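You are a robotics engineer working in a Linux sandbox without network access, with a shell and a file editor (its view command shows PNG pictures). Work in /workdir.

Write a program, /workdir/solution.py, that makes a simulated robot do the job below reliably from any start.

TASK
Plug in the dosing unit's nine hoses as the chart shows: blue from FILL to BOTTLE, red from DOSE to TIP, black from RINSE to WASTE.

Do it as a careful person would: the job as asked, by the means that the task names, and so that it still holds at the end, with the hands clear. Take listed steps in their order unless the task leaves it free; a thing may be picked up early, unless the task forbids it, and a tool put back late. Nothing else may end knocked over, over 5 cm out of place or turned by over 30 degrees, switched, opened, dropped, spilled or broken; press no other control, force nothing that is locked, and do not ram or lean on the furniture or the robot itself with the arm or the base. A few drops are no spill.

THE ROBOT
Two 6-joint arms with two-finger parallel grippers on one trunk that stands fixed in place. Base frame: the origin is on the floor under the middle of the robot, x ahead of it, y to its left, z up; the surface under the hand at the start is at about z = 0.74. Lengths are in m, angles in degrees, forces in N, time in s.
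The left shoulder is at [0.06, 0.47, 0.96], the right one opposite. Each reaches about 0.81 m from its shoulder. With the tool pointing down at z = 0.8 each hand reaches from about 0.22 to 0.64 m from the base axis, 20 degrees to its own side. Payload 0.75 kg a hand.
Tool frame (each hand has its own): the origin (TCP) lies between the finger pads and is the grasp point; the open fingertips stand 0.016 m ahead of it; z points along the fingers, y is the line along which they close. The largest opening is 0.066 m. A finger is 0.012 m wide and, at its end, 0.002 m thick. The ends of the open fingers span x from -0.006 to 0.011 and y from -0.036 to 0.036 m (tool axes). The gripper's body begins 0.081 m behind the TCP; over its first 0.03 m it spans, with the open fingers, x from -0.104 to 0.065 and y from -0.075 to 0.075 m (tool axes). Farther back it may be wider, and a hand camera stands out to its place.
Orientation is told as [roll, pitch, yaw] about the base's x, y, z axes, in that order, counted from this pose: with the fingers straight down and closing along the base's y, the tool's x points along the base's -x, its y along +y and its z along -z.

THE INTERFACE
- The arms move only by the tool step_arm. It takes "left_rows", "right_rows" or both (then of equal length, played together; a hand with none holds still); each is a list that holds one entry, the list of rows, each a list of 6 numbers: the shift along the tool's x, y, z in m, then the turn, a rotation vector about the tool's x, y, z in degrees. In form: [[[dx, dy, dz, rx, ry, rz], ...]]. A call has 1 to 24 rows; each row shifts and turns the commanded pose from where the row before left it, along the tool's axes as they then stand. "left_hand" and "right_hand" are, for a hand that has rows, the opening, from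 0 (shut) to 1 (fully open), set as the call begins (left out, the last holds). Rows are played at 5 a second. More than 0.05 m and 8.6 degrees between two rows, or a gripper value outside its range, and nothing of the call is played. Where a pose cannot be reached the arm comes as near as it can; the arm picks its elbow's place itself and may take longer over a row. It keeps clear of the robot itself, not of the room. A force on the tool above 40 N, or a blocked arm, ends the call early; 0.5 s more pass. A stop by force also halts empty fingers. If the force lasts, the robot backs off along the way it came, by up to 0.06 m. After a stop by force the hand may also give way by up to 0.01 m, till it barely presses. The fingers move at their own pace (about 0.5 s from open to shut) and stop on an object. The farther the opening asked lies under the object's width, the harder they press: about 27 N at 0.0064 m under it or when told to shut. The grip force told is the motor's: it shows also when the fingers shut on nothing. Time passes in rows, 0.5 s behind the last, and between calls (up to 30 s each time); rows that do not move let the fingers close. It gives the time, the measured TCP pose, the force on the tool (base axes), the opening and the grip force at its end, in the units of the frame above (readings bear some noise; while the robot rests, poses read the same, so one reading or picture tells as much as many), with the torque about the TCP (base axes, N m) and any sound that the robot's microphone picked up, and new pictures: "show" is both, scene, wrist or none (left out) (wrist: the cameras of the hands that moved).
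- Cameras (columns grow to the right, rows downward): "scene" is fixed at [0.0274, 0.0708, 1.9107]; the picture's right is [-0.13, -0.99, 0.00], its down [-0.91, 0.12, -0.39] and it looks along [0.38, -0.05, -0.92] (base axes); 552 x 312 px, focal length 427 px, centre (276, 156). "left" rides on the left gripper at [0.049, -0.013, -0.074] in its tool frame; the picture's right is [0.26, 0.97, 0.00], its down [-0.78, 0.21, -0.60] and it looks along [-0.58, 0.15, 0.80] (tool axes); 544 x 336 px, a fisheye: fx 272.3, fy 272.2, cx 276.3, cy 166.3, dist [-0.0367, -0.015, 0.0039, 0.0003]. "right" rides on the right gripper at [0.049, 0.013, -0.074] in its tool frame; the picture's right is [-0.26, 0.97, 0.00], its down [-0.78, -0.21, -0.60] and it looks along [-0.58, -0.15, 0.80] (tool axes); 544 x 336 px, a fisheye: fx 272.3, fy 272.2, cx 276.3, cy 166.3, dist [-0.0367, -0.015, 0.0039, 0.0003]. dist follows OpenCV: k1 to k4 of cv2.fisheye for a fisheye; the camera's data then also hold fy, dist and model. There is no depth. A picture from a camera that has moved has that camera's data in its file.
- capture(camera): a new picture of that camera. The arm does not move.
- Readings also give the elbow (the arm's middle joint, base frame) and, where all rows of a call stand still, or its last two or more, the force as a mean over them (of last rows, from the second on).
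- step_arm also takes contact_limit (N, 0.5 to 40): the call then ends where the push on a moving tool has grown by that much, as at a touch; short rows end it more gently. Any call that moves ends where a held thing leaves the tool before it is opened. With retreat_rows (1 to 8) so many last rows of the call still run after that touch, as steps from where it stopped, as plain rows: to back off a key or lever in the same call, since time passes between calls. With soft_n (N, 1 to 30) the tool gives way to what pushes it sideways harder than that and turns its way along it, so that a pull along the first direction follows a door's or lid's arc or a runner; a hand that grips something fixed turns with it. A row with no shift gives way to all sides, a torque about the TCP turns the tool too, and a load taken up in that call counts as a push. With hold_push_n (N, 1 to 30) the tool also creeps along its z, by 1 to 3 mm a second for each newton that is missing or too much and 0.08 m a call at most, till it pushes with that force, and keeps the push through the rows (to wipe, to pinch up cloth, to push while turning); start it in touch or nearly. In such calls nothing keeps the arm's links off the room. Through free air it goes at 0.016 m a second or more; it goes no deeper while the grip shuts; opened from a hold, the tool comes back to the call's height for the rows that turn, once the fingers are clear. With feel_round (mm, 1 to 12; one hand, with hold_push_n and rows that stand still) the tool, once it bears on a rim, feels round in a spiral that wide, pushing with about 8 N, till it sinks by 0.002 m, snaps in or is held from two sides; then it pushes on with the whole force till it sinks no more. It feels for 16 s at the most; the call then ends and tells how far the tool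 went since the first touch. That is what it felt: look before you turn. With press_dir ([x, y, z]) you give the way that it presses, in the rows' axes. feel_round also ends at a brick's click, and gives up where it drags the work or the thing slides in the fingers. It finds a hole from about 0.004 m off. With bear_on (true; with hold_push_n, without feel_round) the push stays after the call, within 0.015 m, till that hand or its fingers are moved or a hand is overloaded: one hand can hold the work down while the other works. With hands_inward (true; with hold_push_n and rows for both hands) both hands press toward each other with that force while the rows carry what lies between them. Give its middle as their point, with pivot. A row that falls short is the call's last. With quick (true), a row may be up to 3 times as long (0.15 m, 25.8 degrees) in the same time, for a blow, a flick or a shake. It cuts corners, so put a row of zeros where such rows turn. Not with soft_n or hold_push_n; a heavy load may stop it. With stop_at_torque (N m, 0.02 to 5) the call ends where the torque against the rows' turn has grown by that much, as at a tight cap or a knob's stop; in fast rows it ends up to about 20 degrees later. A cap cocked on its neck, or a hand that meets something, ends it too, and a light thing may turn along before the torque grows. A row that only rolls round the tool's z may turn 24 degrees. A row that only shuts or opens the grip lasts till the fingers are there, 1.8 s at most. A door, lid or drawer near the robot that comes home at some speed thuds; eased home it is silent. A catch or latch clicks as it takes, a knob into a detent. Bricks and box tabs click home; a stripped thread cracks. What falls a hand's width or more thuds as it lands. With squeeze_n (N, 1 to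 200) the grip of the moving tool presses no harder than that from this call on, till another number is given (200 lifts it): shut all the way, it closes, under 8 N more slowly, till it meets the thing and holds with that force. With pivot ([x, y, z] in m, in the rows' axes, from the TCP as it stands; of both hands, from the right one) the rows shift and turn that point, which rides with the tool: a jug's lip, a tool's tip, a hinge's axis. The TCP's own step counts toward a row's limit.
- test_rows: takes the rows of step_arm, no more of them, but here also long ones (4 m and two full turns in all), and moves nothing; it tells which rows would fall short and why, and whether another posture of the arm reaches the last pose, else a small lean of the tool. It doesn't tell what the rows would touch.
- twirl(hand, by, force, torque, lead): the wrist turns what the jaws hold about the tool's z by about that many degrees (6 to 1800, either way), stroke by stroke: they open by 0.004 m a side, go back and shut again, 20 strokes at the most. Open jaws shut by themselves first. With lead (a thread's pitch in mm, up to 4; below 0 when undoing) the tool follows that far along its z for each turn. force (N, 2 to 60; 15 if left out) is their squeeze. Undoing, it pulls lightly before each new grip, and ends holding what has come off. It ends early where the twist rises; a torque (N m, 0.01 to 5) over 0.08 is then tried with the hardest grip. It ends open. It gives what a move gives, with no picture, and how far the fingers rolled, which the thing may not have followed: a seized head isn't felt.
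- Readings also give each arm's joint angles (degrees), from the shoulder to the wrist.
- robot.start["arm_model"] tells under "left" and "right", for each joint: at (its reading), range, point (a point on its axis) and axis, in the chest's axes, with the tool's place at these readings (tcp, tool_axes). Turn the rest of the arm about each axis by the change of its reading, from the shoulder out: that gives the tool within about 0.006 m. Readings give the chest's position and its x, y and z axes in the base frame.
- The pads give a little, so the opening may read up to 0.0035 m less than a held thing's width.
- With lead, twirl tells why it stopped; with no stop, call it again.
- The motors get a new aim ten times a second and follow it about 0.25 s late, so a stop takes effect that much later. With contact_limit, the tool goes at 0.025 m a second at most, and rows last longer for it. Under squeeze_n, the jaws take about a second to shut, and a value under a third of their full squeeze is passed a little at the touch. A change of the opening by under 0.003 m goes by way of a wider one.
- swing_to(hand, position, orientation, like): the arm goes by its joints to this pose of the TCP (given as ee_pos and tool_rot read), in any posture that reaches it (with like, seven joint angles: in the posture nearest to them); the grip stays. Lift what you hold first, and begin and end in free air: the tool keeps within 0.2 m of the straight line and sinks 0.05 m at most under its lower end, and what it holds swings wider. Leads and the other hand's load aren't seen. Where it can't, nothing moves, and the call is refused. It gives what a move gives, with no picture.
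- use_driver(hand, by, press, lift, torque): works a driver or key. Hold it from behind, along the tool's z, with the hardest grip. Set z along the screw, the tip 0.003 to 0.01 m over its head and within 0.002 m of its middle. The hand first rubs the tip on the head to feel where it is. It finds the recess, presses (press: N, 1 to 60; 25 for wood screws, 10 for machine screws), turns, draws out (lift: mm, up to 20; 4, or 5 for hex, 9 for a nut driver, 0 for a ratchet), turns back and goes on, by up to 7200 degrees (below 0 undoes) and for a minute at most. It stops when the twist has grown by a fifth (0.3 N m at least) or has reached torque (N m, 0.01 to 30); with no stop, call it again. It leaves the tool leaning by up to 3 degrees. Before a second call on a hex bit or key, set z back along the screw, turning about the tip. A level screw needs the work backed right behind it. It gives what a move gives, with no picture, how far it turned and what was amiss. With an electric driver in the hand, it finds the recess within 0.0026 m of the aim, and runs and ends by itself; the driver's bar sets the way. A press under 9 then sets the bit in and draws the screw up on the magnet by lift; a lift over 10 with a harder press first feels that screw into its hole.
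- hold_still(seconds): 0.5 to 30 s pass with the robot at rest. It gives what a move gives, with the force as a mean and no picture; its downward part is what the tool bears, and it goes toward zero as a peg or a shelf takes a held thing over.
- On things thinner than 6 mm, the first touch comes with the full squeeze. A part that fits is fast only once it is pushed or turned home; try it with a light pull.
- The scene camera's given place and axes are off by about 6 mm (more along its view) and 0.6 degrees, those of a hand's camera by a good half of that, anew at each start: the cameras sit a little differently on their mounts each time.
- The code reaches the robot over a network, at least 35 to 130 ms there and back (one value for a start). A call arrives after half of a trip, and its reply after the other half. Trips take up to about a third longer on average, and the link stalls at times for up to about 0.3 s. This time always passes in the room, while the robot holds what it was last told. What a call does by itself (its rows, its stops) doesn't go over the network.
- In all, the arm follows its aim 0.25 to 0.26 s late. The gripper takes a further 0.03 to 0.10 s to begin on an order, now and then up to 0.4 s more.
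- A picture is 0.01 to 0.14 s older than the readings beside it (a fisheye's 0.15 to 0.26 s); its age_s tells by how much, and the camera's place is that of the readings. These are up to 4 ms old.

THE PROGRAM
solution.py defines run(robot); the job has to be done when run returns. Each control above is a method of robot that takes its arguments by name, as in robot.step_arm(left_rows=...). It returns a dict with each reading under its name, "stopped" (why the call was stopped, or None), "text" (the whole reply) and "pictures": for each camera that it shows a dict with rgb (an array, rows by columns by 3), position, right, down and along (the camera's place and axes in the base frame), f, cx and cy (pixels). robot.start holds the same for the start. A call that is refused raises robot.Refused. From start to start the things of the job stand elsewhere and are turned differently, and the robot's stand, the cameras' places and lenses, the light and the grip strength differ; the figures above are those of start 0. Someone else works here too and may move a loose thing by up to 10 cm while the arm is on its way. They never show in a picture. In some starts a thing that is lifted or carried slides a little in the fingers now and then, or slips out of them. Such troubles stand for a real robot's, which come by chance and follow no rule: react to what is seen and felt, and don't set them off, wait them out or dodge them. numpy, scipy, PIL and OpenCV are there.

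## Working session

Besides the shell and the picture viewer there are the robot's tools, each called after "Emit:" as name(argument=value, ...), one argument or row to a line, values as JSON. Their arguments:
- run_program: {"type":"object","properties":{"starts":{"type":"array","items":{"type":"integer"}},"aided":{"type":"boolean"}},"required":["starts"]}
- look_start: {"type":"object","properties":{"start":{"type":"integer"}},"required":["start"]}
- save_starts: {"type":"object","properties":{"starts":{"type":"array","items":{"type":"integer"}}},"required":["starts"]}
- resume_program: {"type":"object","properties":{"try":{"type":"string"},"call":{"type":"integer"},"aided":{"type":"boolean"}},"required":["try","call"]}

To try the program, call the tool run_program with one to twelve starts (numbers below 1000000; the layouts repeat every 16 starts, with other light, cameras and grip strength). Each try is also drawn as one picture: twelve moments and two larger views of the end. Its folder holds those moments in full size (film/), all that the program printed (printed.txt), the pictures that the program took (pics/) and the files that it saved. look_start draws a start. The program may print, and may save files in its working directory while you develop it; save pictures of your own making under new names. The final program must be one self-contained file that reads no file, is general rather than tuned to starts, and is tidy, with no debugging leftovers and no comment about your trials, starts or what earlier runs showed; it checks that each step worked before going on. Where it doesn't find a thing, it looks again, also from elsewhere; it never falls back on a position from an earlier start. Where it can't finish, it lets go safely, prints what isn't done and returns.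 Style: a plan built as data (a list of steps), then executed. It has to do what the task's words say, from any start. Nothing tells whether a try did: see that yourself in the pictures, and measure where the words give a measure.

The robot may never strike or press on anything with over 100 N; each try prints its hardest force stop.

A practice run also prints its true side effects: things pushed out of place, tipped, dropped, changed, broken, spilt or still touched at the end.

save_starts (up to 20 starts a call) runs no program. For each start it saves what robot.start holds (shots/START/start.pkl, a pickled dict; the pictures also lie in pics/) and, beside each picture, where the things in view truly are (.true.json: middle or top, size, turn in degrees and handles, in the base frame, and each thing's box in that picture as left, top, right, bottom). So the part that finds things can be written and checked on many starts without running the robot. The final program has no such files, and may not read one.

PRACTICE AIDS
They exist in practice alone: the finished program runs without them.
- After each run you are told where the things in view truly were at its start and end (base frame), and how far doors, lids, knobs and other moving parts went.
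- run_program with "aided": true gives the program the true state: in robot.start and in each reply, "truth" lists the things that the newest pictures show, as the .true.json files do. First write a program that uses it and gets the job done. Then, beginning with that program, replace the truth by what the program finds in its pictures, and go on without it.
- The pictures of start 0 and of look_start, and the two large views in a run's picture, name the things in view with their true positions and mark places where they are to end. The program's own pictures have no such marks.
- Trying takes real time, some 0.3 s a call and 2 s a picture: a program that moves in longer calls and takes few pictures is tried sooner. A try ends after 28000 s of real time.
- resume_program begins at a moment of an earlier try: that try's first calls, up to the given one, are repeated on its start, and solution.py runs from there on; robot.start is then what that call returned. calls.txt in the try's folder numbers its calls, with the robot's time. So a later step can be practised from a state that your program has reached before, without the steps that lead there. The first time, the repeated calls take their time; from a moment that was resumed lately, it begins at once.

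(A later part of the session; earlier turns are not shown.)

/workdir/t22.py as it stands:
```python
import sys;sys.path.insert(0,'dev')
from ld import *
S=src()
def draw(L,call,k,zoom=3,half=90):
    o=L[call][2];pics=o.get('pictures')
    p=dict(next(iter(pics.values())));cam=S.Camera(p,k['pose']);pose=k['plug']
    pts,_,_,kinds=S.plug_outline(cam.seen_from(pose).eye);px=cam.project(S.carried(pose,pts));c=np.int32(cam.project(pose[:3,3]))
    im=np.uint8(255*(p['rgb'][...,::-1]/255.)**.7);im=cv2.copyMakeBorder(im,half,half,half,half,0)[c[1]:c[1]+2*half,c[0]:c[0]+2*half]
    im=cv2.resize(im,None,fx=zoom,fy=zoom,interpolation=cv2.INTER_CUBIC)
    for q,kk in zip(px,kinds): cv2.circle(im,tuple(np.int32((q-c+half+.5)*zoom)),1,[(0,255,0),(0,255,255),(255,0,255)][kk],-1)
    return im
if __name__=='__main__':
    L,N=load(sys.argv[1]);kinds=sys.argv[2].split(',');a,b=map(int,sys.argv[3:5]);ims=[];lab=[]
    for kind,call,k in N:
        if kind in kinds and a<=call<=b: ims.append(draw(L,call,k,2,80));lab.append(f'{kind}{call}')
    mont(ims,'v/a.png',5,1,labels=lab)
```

```bash
cd /workdir; cat dev/harness.py dev/mk.sh dev/mkx.sh dev/ld.py dev/t22.py; ls runs; cat runs/014_start5/dbg.txt | cut -c1-220 | sed -n 1,140p
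```

```text
# ==== development harness
import pickle as _pickle, time as _time, traceback as _tb, os as _os
np.set_printoptions(linewidth=220, suppress=True, precision=2)
_LOG = []; _NOTES = []
class _Logged:
    def __init__(s, robot):
        s._r = robot; s.start = robot.start; s.Refused = robot.Refused; _LOG.append(('start', {}, robot.start))
    def __getattr__(s, name):
        def call(**k):
            o = getattr(s._r, name)(**k); _LOG.append((name, k, o)); return o
        return call
def _say(*a):
    t = [o['time'] for _, _, o in _LOG if 'time' in o][-1]
    _OUT.write(f'[{len(_LOG)-1} {t}] ' + ' '.join(str(np.round(x, 2)) if isinstance(x, (float, np.ndarray)) else str(x) for x in a) + '\n'); _OUT.flush()
def _keep(kind, **k): _NOTES.append((kind, len(_LOG) - 1, k))
_run = run
def run(robot):
    global _OUT
    _OUT = open('dbg.txt', 'w'); t = _time.time()
    try: _run(_Logged(robot))
    except BaseException:
        _OUT.write(_tb.format_exc()); raise
    finally:
        _say('wall', _time.time() - t, 'cpu', _time.process_time())
        for _, _, o in _LOG:
            for p in (o.get('pictures') or {}).values():
                if 'rgb' in p: p['png'] = cv2.imencode('.png', p.pop('rgb'))[1]
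        _pickle.dump((_LOG, _NOTES), open('log.pkl', 'wb'))
#!/bin/bash
cd /workdir; cat src/*.py dev/harness.py > solution.py; echo "_STEPS = ${1:-99}" >> solution.py; python3 -m py_compile solution.py
#!/bin/bash
cd /workdir; cat src/*.py $1 dev/harness.py > solution.py; echo "_STEPS = 99" >> solution.py; python3 -m py_compile solution.py
import pickle,cv2,sys,glob,numpy as np,types
np.set_printoptions(linewidth=220,suppress=True,precision=2)
sys.path.insert(0,'/workdir')
from mont import mont
def src():
    m=types.ModuleType('S');sys.modules['S']=m;m._say=lambda *a:None;m._keep=lambda *a,**k:None
    exec(compile(''.join(open(f).read() for f in sorted(glob.glob('/workdir/src/*.py'))),'src','exec'),m.__dict__);return m
def load(run,pics=True):
    L,N=pickle.load(open(glob.glob(f'/workdir/runs/{run}*')[0]+'/log.pkl','rb'))
    if pics:
        for _,_,o in L:
            for p in (o.get('pictures') or {}).values(): p['rgb']=cv2.imdecode(p.pop('png'),1)
    return L,N
002_start11
003_start0
004_start0
005_start0
005_start16
006_start0
007_start0
008_start0
009_start0
010_start2
010_start5
011_start2
011_start5
012_start0
013_start0
014_start16
014_start18
014_start2
014_start5
[9 26.0] calibrated left 6 [ 0.    0.24  0.1   2.02 -1.47 -0.86] [433.96 -70.26 774.2 ] 5.43 dict_keys([0, 1, 2])
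[21 68.2] calibrated right 6 [ 0.2   0.3  -0.32 -0.45 -0.45  3.86] [427.65 -74.67 773.94] 22.99 dict_keys([0, 1, 2])
[26 85.5] ===== blue hose into ALKALI BOTTLE left
[26 85.5] hover [-117.16  403.57  -28.14] -168.8 cost 0.04 gap 32.0
[29 98.7]   relocate [-2.77 -0.28  1.68] [-0.03 -0.49 -0.14] z 2.4 0.63 0.6
[34 103.0]   relocate [1.86 0.42 0.44] [-0.05  0.82  0.46] z 0.44 0.63 0.86
[34 103.0]   down [-3.24  0.66  0.26] [-2.5  1.3  3.4]
[36 106.8]   held [-5.58 -0.1  15.98] off [ 2.59 -0.1  -1.55  0.21 -1.09  0.39] scores 0.51 0.67 SLID 0.81 12.9
[36 106.8] landing 0.24 76.0 [-62.62 233.   -28.  ]
[40 121.6]   align 66 [ 0.43  0.14 -0.24]
[40 121.6]   held [-4.89 -0.13 15.23] off [-0.9  -0.03  0.49  2.13  0.33 -0.49] scores 0.6 0.65  0.78 12.9
[41 123.1]   align 75 [ 0.14 -0.19 -0.1 ]
[41 123.1]   held [-5.28 -0.09 15.69] off [-0.38  0.01  0.18  2.16 -0.29 -0.76] scores 0.63 0.63  0.81 12.9
[41 123.1]     steer [-10.74   0.4   -2.86]
[42 123.9]     steer [-9.98  0.04 -0.4 ]
[43 124.6]     steer [-6.95  0.68  0.51]
[44 125.4]     steer [-4.21 -0.93  0.4 ]
[45 126.1]     steer [-2.4  -0.82  0.1 ]
[46 126.9]     push 0.0 [-0.68  0.19  0.29] [-0.01 -0.    0.  ] [-5.8 11.8  1.8] 12.9 []
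[47 127.6]     push 0.0 [-0.06  0.23 -0.01] [-0.11 -0.01 -0.  ] [-7.6 12.5  3.6] 12.9 []
[48 128.3]     push 1.5 [ 1.44  0.35 -0.01] [0.01 0.01 0.09] [-3.8  3.5  2.2] 12.9 []
[49 129.1]     push 1.5 [ 2.35  0.26 -0.22] [0.01 0.   0.09] [-9.1 12.3  3.7] 12.9 []
[50 129.8]     push 3.0 [ 2.86  0.1  -0.25] [-0.02 -0.11  0.01] [-12.2  12.2   3.3] 12.9 []
[51 130.6]     push 4.5 [ 4.17  0.24 -0.01] [ 0.04 -0.03 -0.1 ] [-6.8  2.6  2.2] 12.9 []
[52 131.3]     push 4.5 [ 4.37  0.25 -0.11] [ 0.04 -0.03 -0.1 ] [-10.5   7.7   2.6] 12.9 []
[53 132.1]     push 6.0 [ 4.68  0.27 -0.13] [-0.08  0.01  0.18] [-13.3  11.4   0.3] 12.9 []
[54 132.8]     push 7.5 [ 4.89 -0.09 -0.23] [-0.12  0.03  0.36] [-13.8   8.9   0.9] 12.9 []
[55 133.5]     push 9.0 [ 5.8   0.17 -0.17] [-0.08 -0.09  0.19] [-9.7 -0.7 -0.9] 12.9 []
[56 134.3]     push 10.5 [9.31 0.1  0.18] [ 0.32 -0.29  0.22] [-13.6   3.1  -1.7] 12.9 ['heard: snap']
[57 135.0]     push 10.5 [10.16  0.14  0.19] [-0.07 -0.19  0.29] [-24.   13.5   2.8] 12.9 ['heard: snap']
[60 141.1]   seated 0.75 [ 8.5  1.  -2. ] ['heard: snap']
[60 141.1] ===== blue hose into ALKALI FILL left
[61 146.5] hover [-109.57  212.7   -27.94] 87.21 cost 0.15 gap 32.0
[63 153.4]   relocate [-2.25 -0.01 -0.09] [-0.23  4.2  -0.01] z 5.98 0.54 0.62
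[68 157.7]   relocate [4.85 0.97 0.05] [-1.87  0.3  -1.  ] z 0.05 0.51 0.56
[68 157.7]   down [-5.5  -0.99  0.71] [-3.3  6.2  2.8]
[68 157.7] TROUBLE the fingers did not get round the plug
[71 162.4] hover [-109.1   211.29  -28.  ] 83.88 cost 1.19 gap 32.0
[73 166.7]   relocate [ 1.54 -0.45  0.07] [-1.36  0.3   1.27] z 5.91 0.66 0.7
[77 170.6]   relocate [3.6  0.63 0.1 ] [-3.62  3.49  1.18] z 0.1 0.51 0.58
[77 170.6]   down [-2.13 -1.07 -0.02] [-3.1  5.3  3. ]
[79 174.3]   held [-1.11 -0.25 12.  ] off [-1.25 -0.25  0.56 -6.25 -0.11  0.3 ] scores 0.45 0.54  0.56 12.9
[80 179.1]   align 165 [-0.24  0.14  0.08]
[80 179.1]   held [-1.2  -0.23 12.66] off [-0.93 -0.23 -0.03 -5.01 -1.59  0.39] scores 0.55 0.64  0.44 12.9
[81 180.6]   align 139 [-0.34  0.01 -0.32]
[81 180.6]   held [-2.15  0.11 11.9 ] off [-0.3   0.11  1.01 -3.69  7.45 -0.66] scores 0.61 0.68  0.63 12.9
[81 180.6]     steer [-9.27  0.1  -2.93]
[81 180.6]     steer [-9.27  0.1  -2.93]
[82 181.4]     steer [-7.99 -0.32 -0.35]
[83 182.2]     steer [-5.06 -0.49 -0.57]
[84 182.9]     steer [-2.92 -0.46  0.21]
[85 183.6]     push 0.0 [-1.53 -0.5  -0.71] [0.02 0.03 0.09] [-8.4 11.  -0.4] 12.9 []
[86 184.4]     push 0.0 [ 0.09  0.76 -1.  ] [-0.09  0.12  0.06] [-5.8  8.8  1.2] 12.9 []
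[87 185.1]     push 0.0 [ 1.4   0.75 -0.4 ] [0.   0.11 0.05] [-8.7 12.5 -1.1] 12.9 []
[88 185.9]     push 0.0 [ 2.63  0.17 -0.01] [-0.01  0.11  0.04] [-9.1 11.7  1.2] 12.9 []
[89 186.6]     push 0.0 [ 2.84 -0.27  0.42] [-0.12  0.19  0.  ] [-12.5  14.2   2.2] 12.9 []
[90 187.3]     push 1.5 [ 3.64 -0.15  0.16] [-0.12  0.28 -0.03] [-13.7  14.7   1.6] 12.9 []
[91 188.1]     push 3.0 [ 3.92 -0.33  0.01] [-0.06  0.35 -0.16] [-9.1  4.1  4.2] 12.9 []
[92 188.8]     push 4.5 [ 4.64 -0.44 -0.04] [-0.06  0.25 -0.13] [-8.2  3.3  3.1] 12.9 []
[93 189.6]     push 6.0 [ 5.04 -0.47 -0.14] [-0.03  0.28 -0.04] [-17.5  13.4   1.9] 12.9 []
[94 190.3]     push 7.5 [ 5.15 -0.53 -0.14] [-0.06  0.25 -0.13] [-15.3   7.8   1.6] 12.9 []
[95 191.1]     push 9.0 [ 5.57 -0.6  -0.23] [-0.25  0.26  0.26] [-24.   15.4   1.2] 12.9 []
[96 191.8]     push 10.5 [ 5.98 -0.75 -0.33] [-0.28  0.23  0.17] [-15.9   4.6   2.8] 12.9 []
[97 192.6]     push 12.0 [ 6.39 -0.86 -0.47] [-0.28  0.14  0.2 ] [-22.4   9.7   3.3] 12.9 []
[98 193.4]     push 13.5 [ 6.89 -0.8  -0.28] [-0.25  0.16  0.29] [-19.8   3.2   1.8] 12.9 []
[99 194.1]     push 15.0 [ 8.34 -0.95 -0.68] [-0.16 -0.33  0.35] [-16.   -2.5  -1.7] 12.9 []
[100 195.3] TROUBLE the left arm stopped: stopped in row 1 (left hand): the arm was blocked; the commanded pose is now the measured one
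[101 196.3] landing 0.27 68.0 [-92.06 229.69 -28.  ]
[102 197.5] put down: the left arm stopped: stopped in row 4 (left hand): the force on the tool passed its limit at 40 N (the readings are from after the stop); the commanded pose is now the measured one
[106 201.6] search
[110 215.8] search
[112 223.2] search
[116 237.0] TROUBLE no blue plug lies where it can be taken
[120 243.9] ===== red hose into ALKALI TIP right
[120 243.9] hover [ -49.23 -434.3   -28.08] 162.17 cost 1.56 gap 22.0
[123 255.8]   relocate [0.67 0.28 0.15] [-3.11  0.09 -0.87] z 0.31 0.66 0.85
[126 259.7]   relocate [-0.37  0.26  0.71] [-2.15  1.21  0.04] z 0.71 0.61 0.85
[126 259.7]   down [-1.73 -1.54  0.12] [-4.6  1.   2.3]
[128 263.4]   held [-1.42  0.31 11.76] off [-0.8   0.31 -0.08 -4.36  0.84 -1.24] scores 0.5 0.57  0.73 12.9
[128 263.4] landing 0.36 76.0 [ -62.62 -233.    -28.  ]
[132 278.2]   align 89 [ 0.29 -0.34 -0.61]
[132 278.2]   held [-1.28  0.64 11.54] off [-0.99  0.64  0.09 -3.13  0.34  0.14] scores 0.62 0.64  0.76 12.9
[133 279.7]   align 73 [ 0.27 -0.23 -0.61]
[133 279.7]   held [-1.23  0.59 11.61] off [-1.03  0.59  0.02 -2.44  0.28  0.1 ] scores 0.66 0.7  0.73 12.9
[133 279.7]     steer [-11.06  -0.88  -1.53]
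[134 280.5]     steer [-9.54  0.35 -0.03]
[135 281.2]     steer [-6.53 -0.36 -0.25]
[136 282.0]     steer [-4.12  0.52  0.34]
[137 282.7]     steer [-3.03 -0.59 -0.31]
[138 283.5]     push 0.0 [-1.01  0.44  0.23] [-0.1  -0.09  0.  ] [-4.4 -6.1  1.7] 12.9 []
[139 284.2]     push 0.0 [-0.52  0.35  0.58] [ 0.03 -0.    0.1 ] [-6.6 -7.5  2.3] 12.9 []
[140 284.9]     push 1.5 [1.09 0.16 0.77] [ 0.11 -0.01  0.  ] [-8.4 -7.4  2.7] 12.9 []
[141 285.7]     push 1.5 [1.29 0.21 0.67] [ 0.08 -0.01 -0.09] [-6.4 -5.7  4.1] 12.9 []
[142 286.4]     push 3.0 [2.32 0.4  0.76] [-0.01 -0.2   0.  ] [-7.5 -4.   2.6] 12.9 []
[143 287.2]     push 3.0 [2.52 0.4  0.76] [-0.01 -0.2   0.  ] [-9.9 -6.   2.1] 12.9 []
[144 287.9]     push 4.5 [3.42 0.45 0.75] [ 0.05 -0.21 -0.19] [-12.   -8.6   1.9] 12.9 []
[145 288.6]     push 6.0 [3.72 0.5  0.75] [ 0.03 -0.21 -0.29] [-11.4  -4.8   1.8] 12.9 []
[146 289.4]     push 7.5 [4.44 0.41 0.79] [ 0.07 -0.31 -0.09] [-15.   -7.2   3.1] 12.9 []
[147 290.1]     push 9.0 [7.76 0.45 0.72] [ 0.04 -0.41 -0.19] [-13.7  -5.2   1. ] 12.9 ['heard: snap']
[148 290.9]     push 9.0 [8.87 0.7  0.82] [ 0.1  -0.42 -0.38] [-15.5  -5.5   4.4] 12.9 ['heard: snap']
[151 295.9]   seated 0.74 [ 6.5  0.  -2. ] ['heard: snap']
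[151 295.9] ===== black hose into ALKALI WASTE right
[151 295.9] hover [ 129.41 -412.34  -28.21] -11.5 cost 0.15 gap 32.0
[153 304.7]   relocate [-0.07 -0.05  0.86] [-0.44 -0.31 -0.13] z 0.62 0.67 0.86
[158 309.2]   relocate [ 0.62 -0.16 -0.15] [-0.05 -0.08 -0.04] z -0.15 0.45 0.59
[158 309.2]   down [ 0.24 -0.48  0.33] [-6.8  0.4  4.1]
[160 312.9]   held [-0.48  0.38 13.33] off [ 1.71  0.38 -0.72 -0.95 -0.17  0.52] scores 0.46 0.56  0.73 12.9
[160 312.9] landing 0.24 60.0 [-121.18 -187.37  -28.  ]
[164 327.7]   align 98 [ 0.25 -0.25 -0.96]
[164 327.7]   held [-0.54  0.3  13.59] off [ 1.86  0.3  -0.94 -1.28 -1.48  0.01] scores 0.41 0.46  0.62 12.9
[165 329.1]   align 98 [ 0.07 -0.29 -1.  ]
[165 329.1]   held [ 0.25  0.47 12.21] off [ 0.65  0.47  0.09  0.43 -0.77  0.25] scores 0.36 0.39  0.51 12.9
[165 329.1]     steer [-11.93   0.13   0.84]
[166 330.0]     steer [-9.64  0.58 -0.97]
[167 330.7]     steer [-6.62 -0.13 -0.88]
[168 331.4]     steer [-4.11 -0.23  0.12]
[169 332.2]     steer [-2.91  0.1  -0.09]
[170 332.9]     push 0.0 [-0.69 -0.11  0.71] [ 0. -0.  0.] [-5.5 -7.4  1.7] 12.9 []
[171 333.7]     push 0.0 [-0.29  0.18  0.96] [0.31 0.08 0.29] [ -7.4 -10.3   4.3] 12.9 []
[172 334.4]     push 1.5 [1.2  0.14 1.11] [ 0.42  0.16 -0.  ] [-8.2 -8.1  2.8] 12.9 []
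[173 335.1]     push 1.5 [1.9  0.25 1.01] [ 0.49  0.16 -0.1 ] [-8.7 -8.5  3.9] 12.9 []
[174 335.9]     push 3.0 [2.29 0.28 1.06] [0.46 0.26 0.09] [-10.2 -10.1   2.4] 12.9 []
[175 336.6]     push 4.5 [2.99 0.08 1.26] [ 0.47  0.25 -0.19] [-11.   -9.8   1. ] 12.9 []
[176 337.4]     push 6.0 [3.49 0.24 0.76] [ 0.5   0.25 -0.1 ] [-12.5  -8.3   3.8] 12.9 []
[177 338.1]     push 7.5 [4.01 0.19 0.8 ] [ 0.46  0.16 -0.19] [-11.8  -4.4   1.4] 12.9 []
[178 338.9]     push 9.0 [5.01 0.34 1.  ] [ 0.49  0.15 -0.09] [-16.3  -9.    2.2] 12.9 []
[179 339.6]     push 9.0 [8.04 0.3  0.94] [ 0.53  0.05 -0.28] [-14.7  -6.5   1. ] 12.9 ['heard: snap']
[180 340.3]     push 9.0 [9.15 0.55 1.03] [ 0.56  0.04 -0.19] [-19.7  -9.    2.8] 12.9 ['heard: snap']
[183 345.4]   seated 0.5 [10.5  1.   2. ] ['heard: snap', 'heard: snap']
[183 345.4] ===== red hose into ALKALI DOSE right
[184 350.8] hover [-109.45 -206.1   -27.97] -84.09 cost 0.09 gap 32.0
[186 358.1]   relocate [0.71 0.07 0.01] [ 3.31 -0.08 -0.11] z -1.26 0.84 0.92
[190 361.6]   relocate [-0.96  0.02  0.13] [10.36  0.38 -0.48] z 0.13 0.82 0.92
[190 361.6]   down [ 1.94 -1.74 -0.16] [0.3 1.6 7.1]
[192 365.4]   held [ 2.22  0.54 10.68] off [ 0.09  0.54  0.28 -4.25  0.49 -0.44] scores 0.76 0.78  0.97 12.5
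[193 370.5]   align 113 [-0.39  0.21 -0.39]
[193 370.5]   held [ 2.45  0.63 10.32] off [-0.25  0.63  0.54 -2.51  0.28 -0.56] scores 0.76 0.77  0.94 12.5
[194 371.9]   align 131 [-0.43  0.13 -0.32]
[194 371.9]   held [ 0.62  0.51 13.77] off [ 2.64  0.51 -2.09  7.79 -0.29  0.05] scores 0.72 0.73  0.76 12.5
[194 371.9]     steer [-8.5   0.82 -1.87]cat: dev/t22.py: No such file or directory
```

```bash
cd /workdir; ls . dev; cat t22.py shp.py; sed -n 140,400p runs/014_start5/dbg.txt | grep -v -E "steer|push" | cut -c1-200
```

```text
.:
__pycache__
dev
mont.py
pics
runs
sh.py
shots
shp.py
solution.py
src
start0
t0.py
t1.py
t10.py
t11.py
t12.py
t13.py
t14.py
t15.py
t16.py
t17.py
t18.py
t19.py
t2.py
t20.py
t21.py
t22.py
t23.py
t3.py
t4.py
t5.py
t6.py
t7.py
t8.py
t9.py
v

dev:
base.py
e1.py
e2.py
e3.py
g1.py
harness.py
ld.py
mk.sh
mkx.sh
plug0.py
replay.py
rings0.py
src_v1
vis0.py
x2.py
x3.py
x4.py
x5.py
import sys;sys.path.insert(0,'dev')
from ld import *
S=src()
def draw(L,call,k,zoom=3,half=90):
    o=L[call][2];pics=o.get('pictures')
    p=dict(next(iter(pics.values())));cam=S.Camera(p,k['pose']);pose=k['plug']
    pts,_,_,kinds=S.plug_outline(cam.seen_from(pose).eye);px=cam.project(S.carried(pose,pts));c=np.int32(cam.project(pose[:3,3]))
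    im=np.uint8(255*(p['rgb'][...,::-1]/255.)**.7);im=cv2.copyMakeBorder(im,half,half,half,half,0)[c[1]:c[1]+2*half,c[0]:c[0]+2*half]
    im=cv2.resize(im,None,fx=zoom,fy=zoom,interpolation=cv2.INTER_CUBIC)
    for q,kk in zip(px,kinds): cv2.circle(im,tuple(np.int32((q-c+half+.5)*zoom)),1,[(0,255,0),(0,255,255),(255,0,255)][kk],-1)
    return im
if __name__=='__main__':
    L,N=load(sys.argv[1]);kinds=sys.argv[2].split(',');a,b=map(int,sys.argv[3:5]);ims=[];lab=[]
    for kind,call,k in N:
        if kind in kinds and a<=call<=b: ims.append(draw(L,call,k,2,80));lab.append(f'{kind}{call}')
    mont(ims,'v/a.png',5,1,labels=lab)
import sys;sys.path.insert(0,'dev')
from ld import *
L,N=load(sys.argv[1]);ims=[];lab=[]
for c in sys.argv[4:]:
    for k,p in (L[int(c)][2].get('pictures') or {}).items():
        ims.append(np.uint8(255*(p['rgb'][...,::-1]/255.)**.8));lab.append(c+k[0])
mont(ims,'v/a.png',int(sys.argv[2]),float(sys.argv[3]),labels=lab)
[212 388.1]   seated 0.75 [10.5  0.  -2. ] ['heard: snap', 'heard: snap']
[212 388.1] ===== black hose into ALKALI RINSE right
[214 395.3] hover [-136.63 -164.17  -28.34] -97.5 cost 0.15 gap 32.0
[216 403.0]   relocate [ 0.41 -0.11  0.03] [ 6.61 -0.22  0.94] z -0.13 0.65 0.64
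[218 405.2]   relocate [-0.74  0.86 -0.12] [ 3.1   0.09 -4.53] z -0.12 0.44 0.49
[218 405.2] TROUBLE the plug is no longer where it lay
[221 409.9] hover [-138.13 -165.45  -28.  ] -97.23 cost 1.26 gap 32.0
[223 414.9]   relocate [ 0.45 -0.    0.17] [ 0.52 -0.38  0.32] z 0.31 0.68 0.76
[227 419.5]   relocate [-0.3   2.   -0.07] [ 0.05 -0.02 -4.52] z -0.07 0.43 0.43
[227 419.5] TROUBLE the plug is no longer where it lay
[230 424.2] hover [-137.94 -165.22  -28.  ] -97.67 cost 2.31 gap 32.0
[232 429.0]   relocate [ 0.29 -0.24  0.06] [6.48 0.01 0.2 ] z -0.14 0.59 0.7
[236 432.8]   relocate [ 0.07  1.16 -0.05] [-0.04  0.07 -4.51] z -0.05 0.42 0.49
[236 432.8] TROUBLE the plug is no longer where it lay
[239 437.2] wall 672.43 cpu 29.74
```

```bash
cd /workdir; python3 t22.py 014_start5 plug,held 150 240
```

```text
(no output)
```

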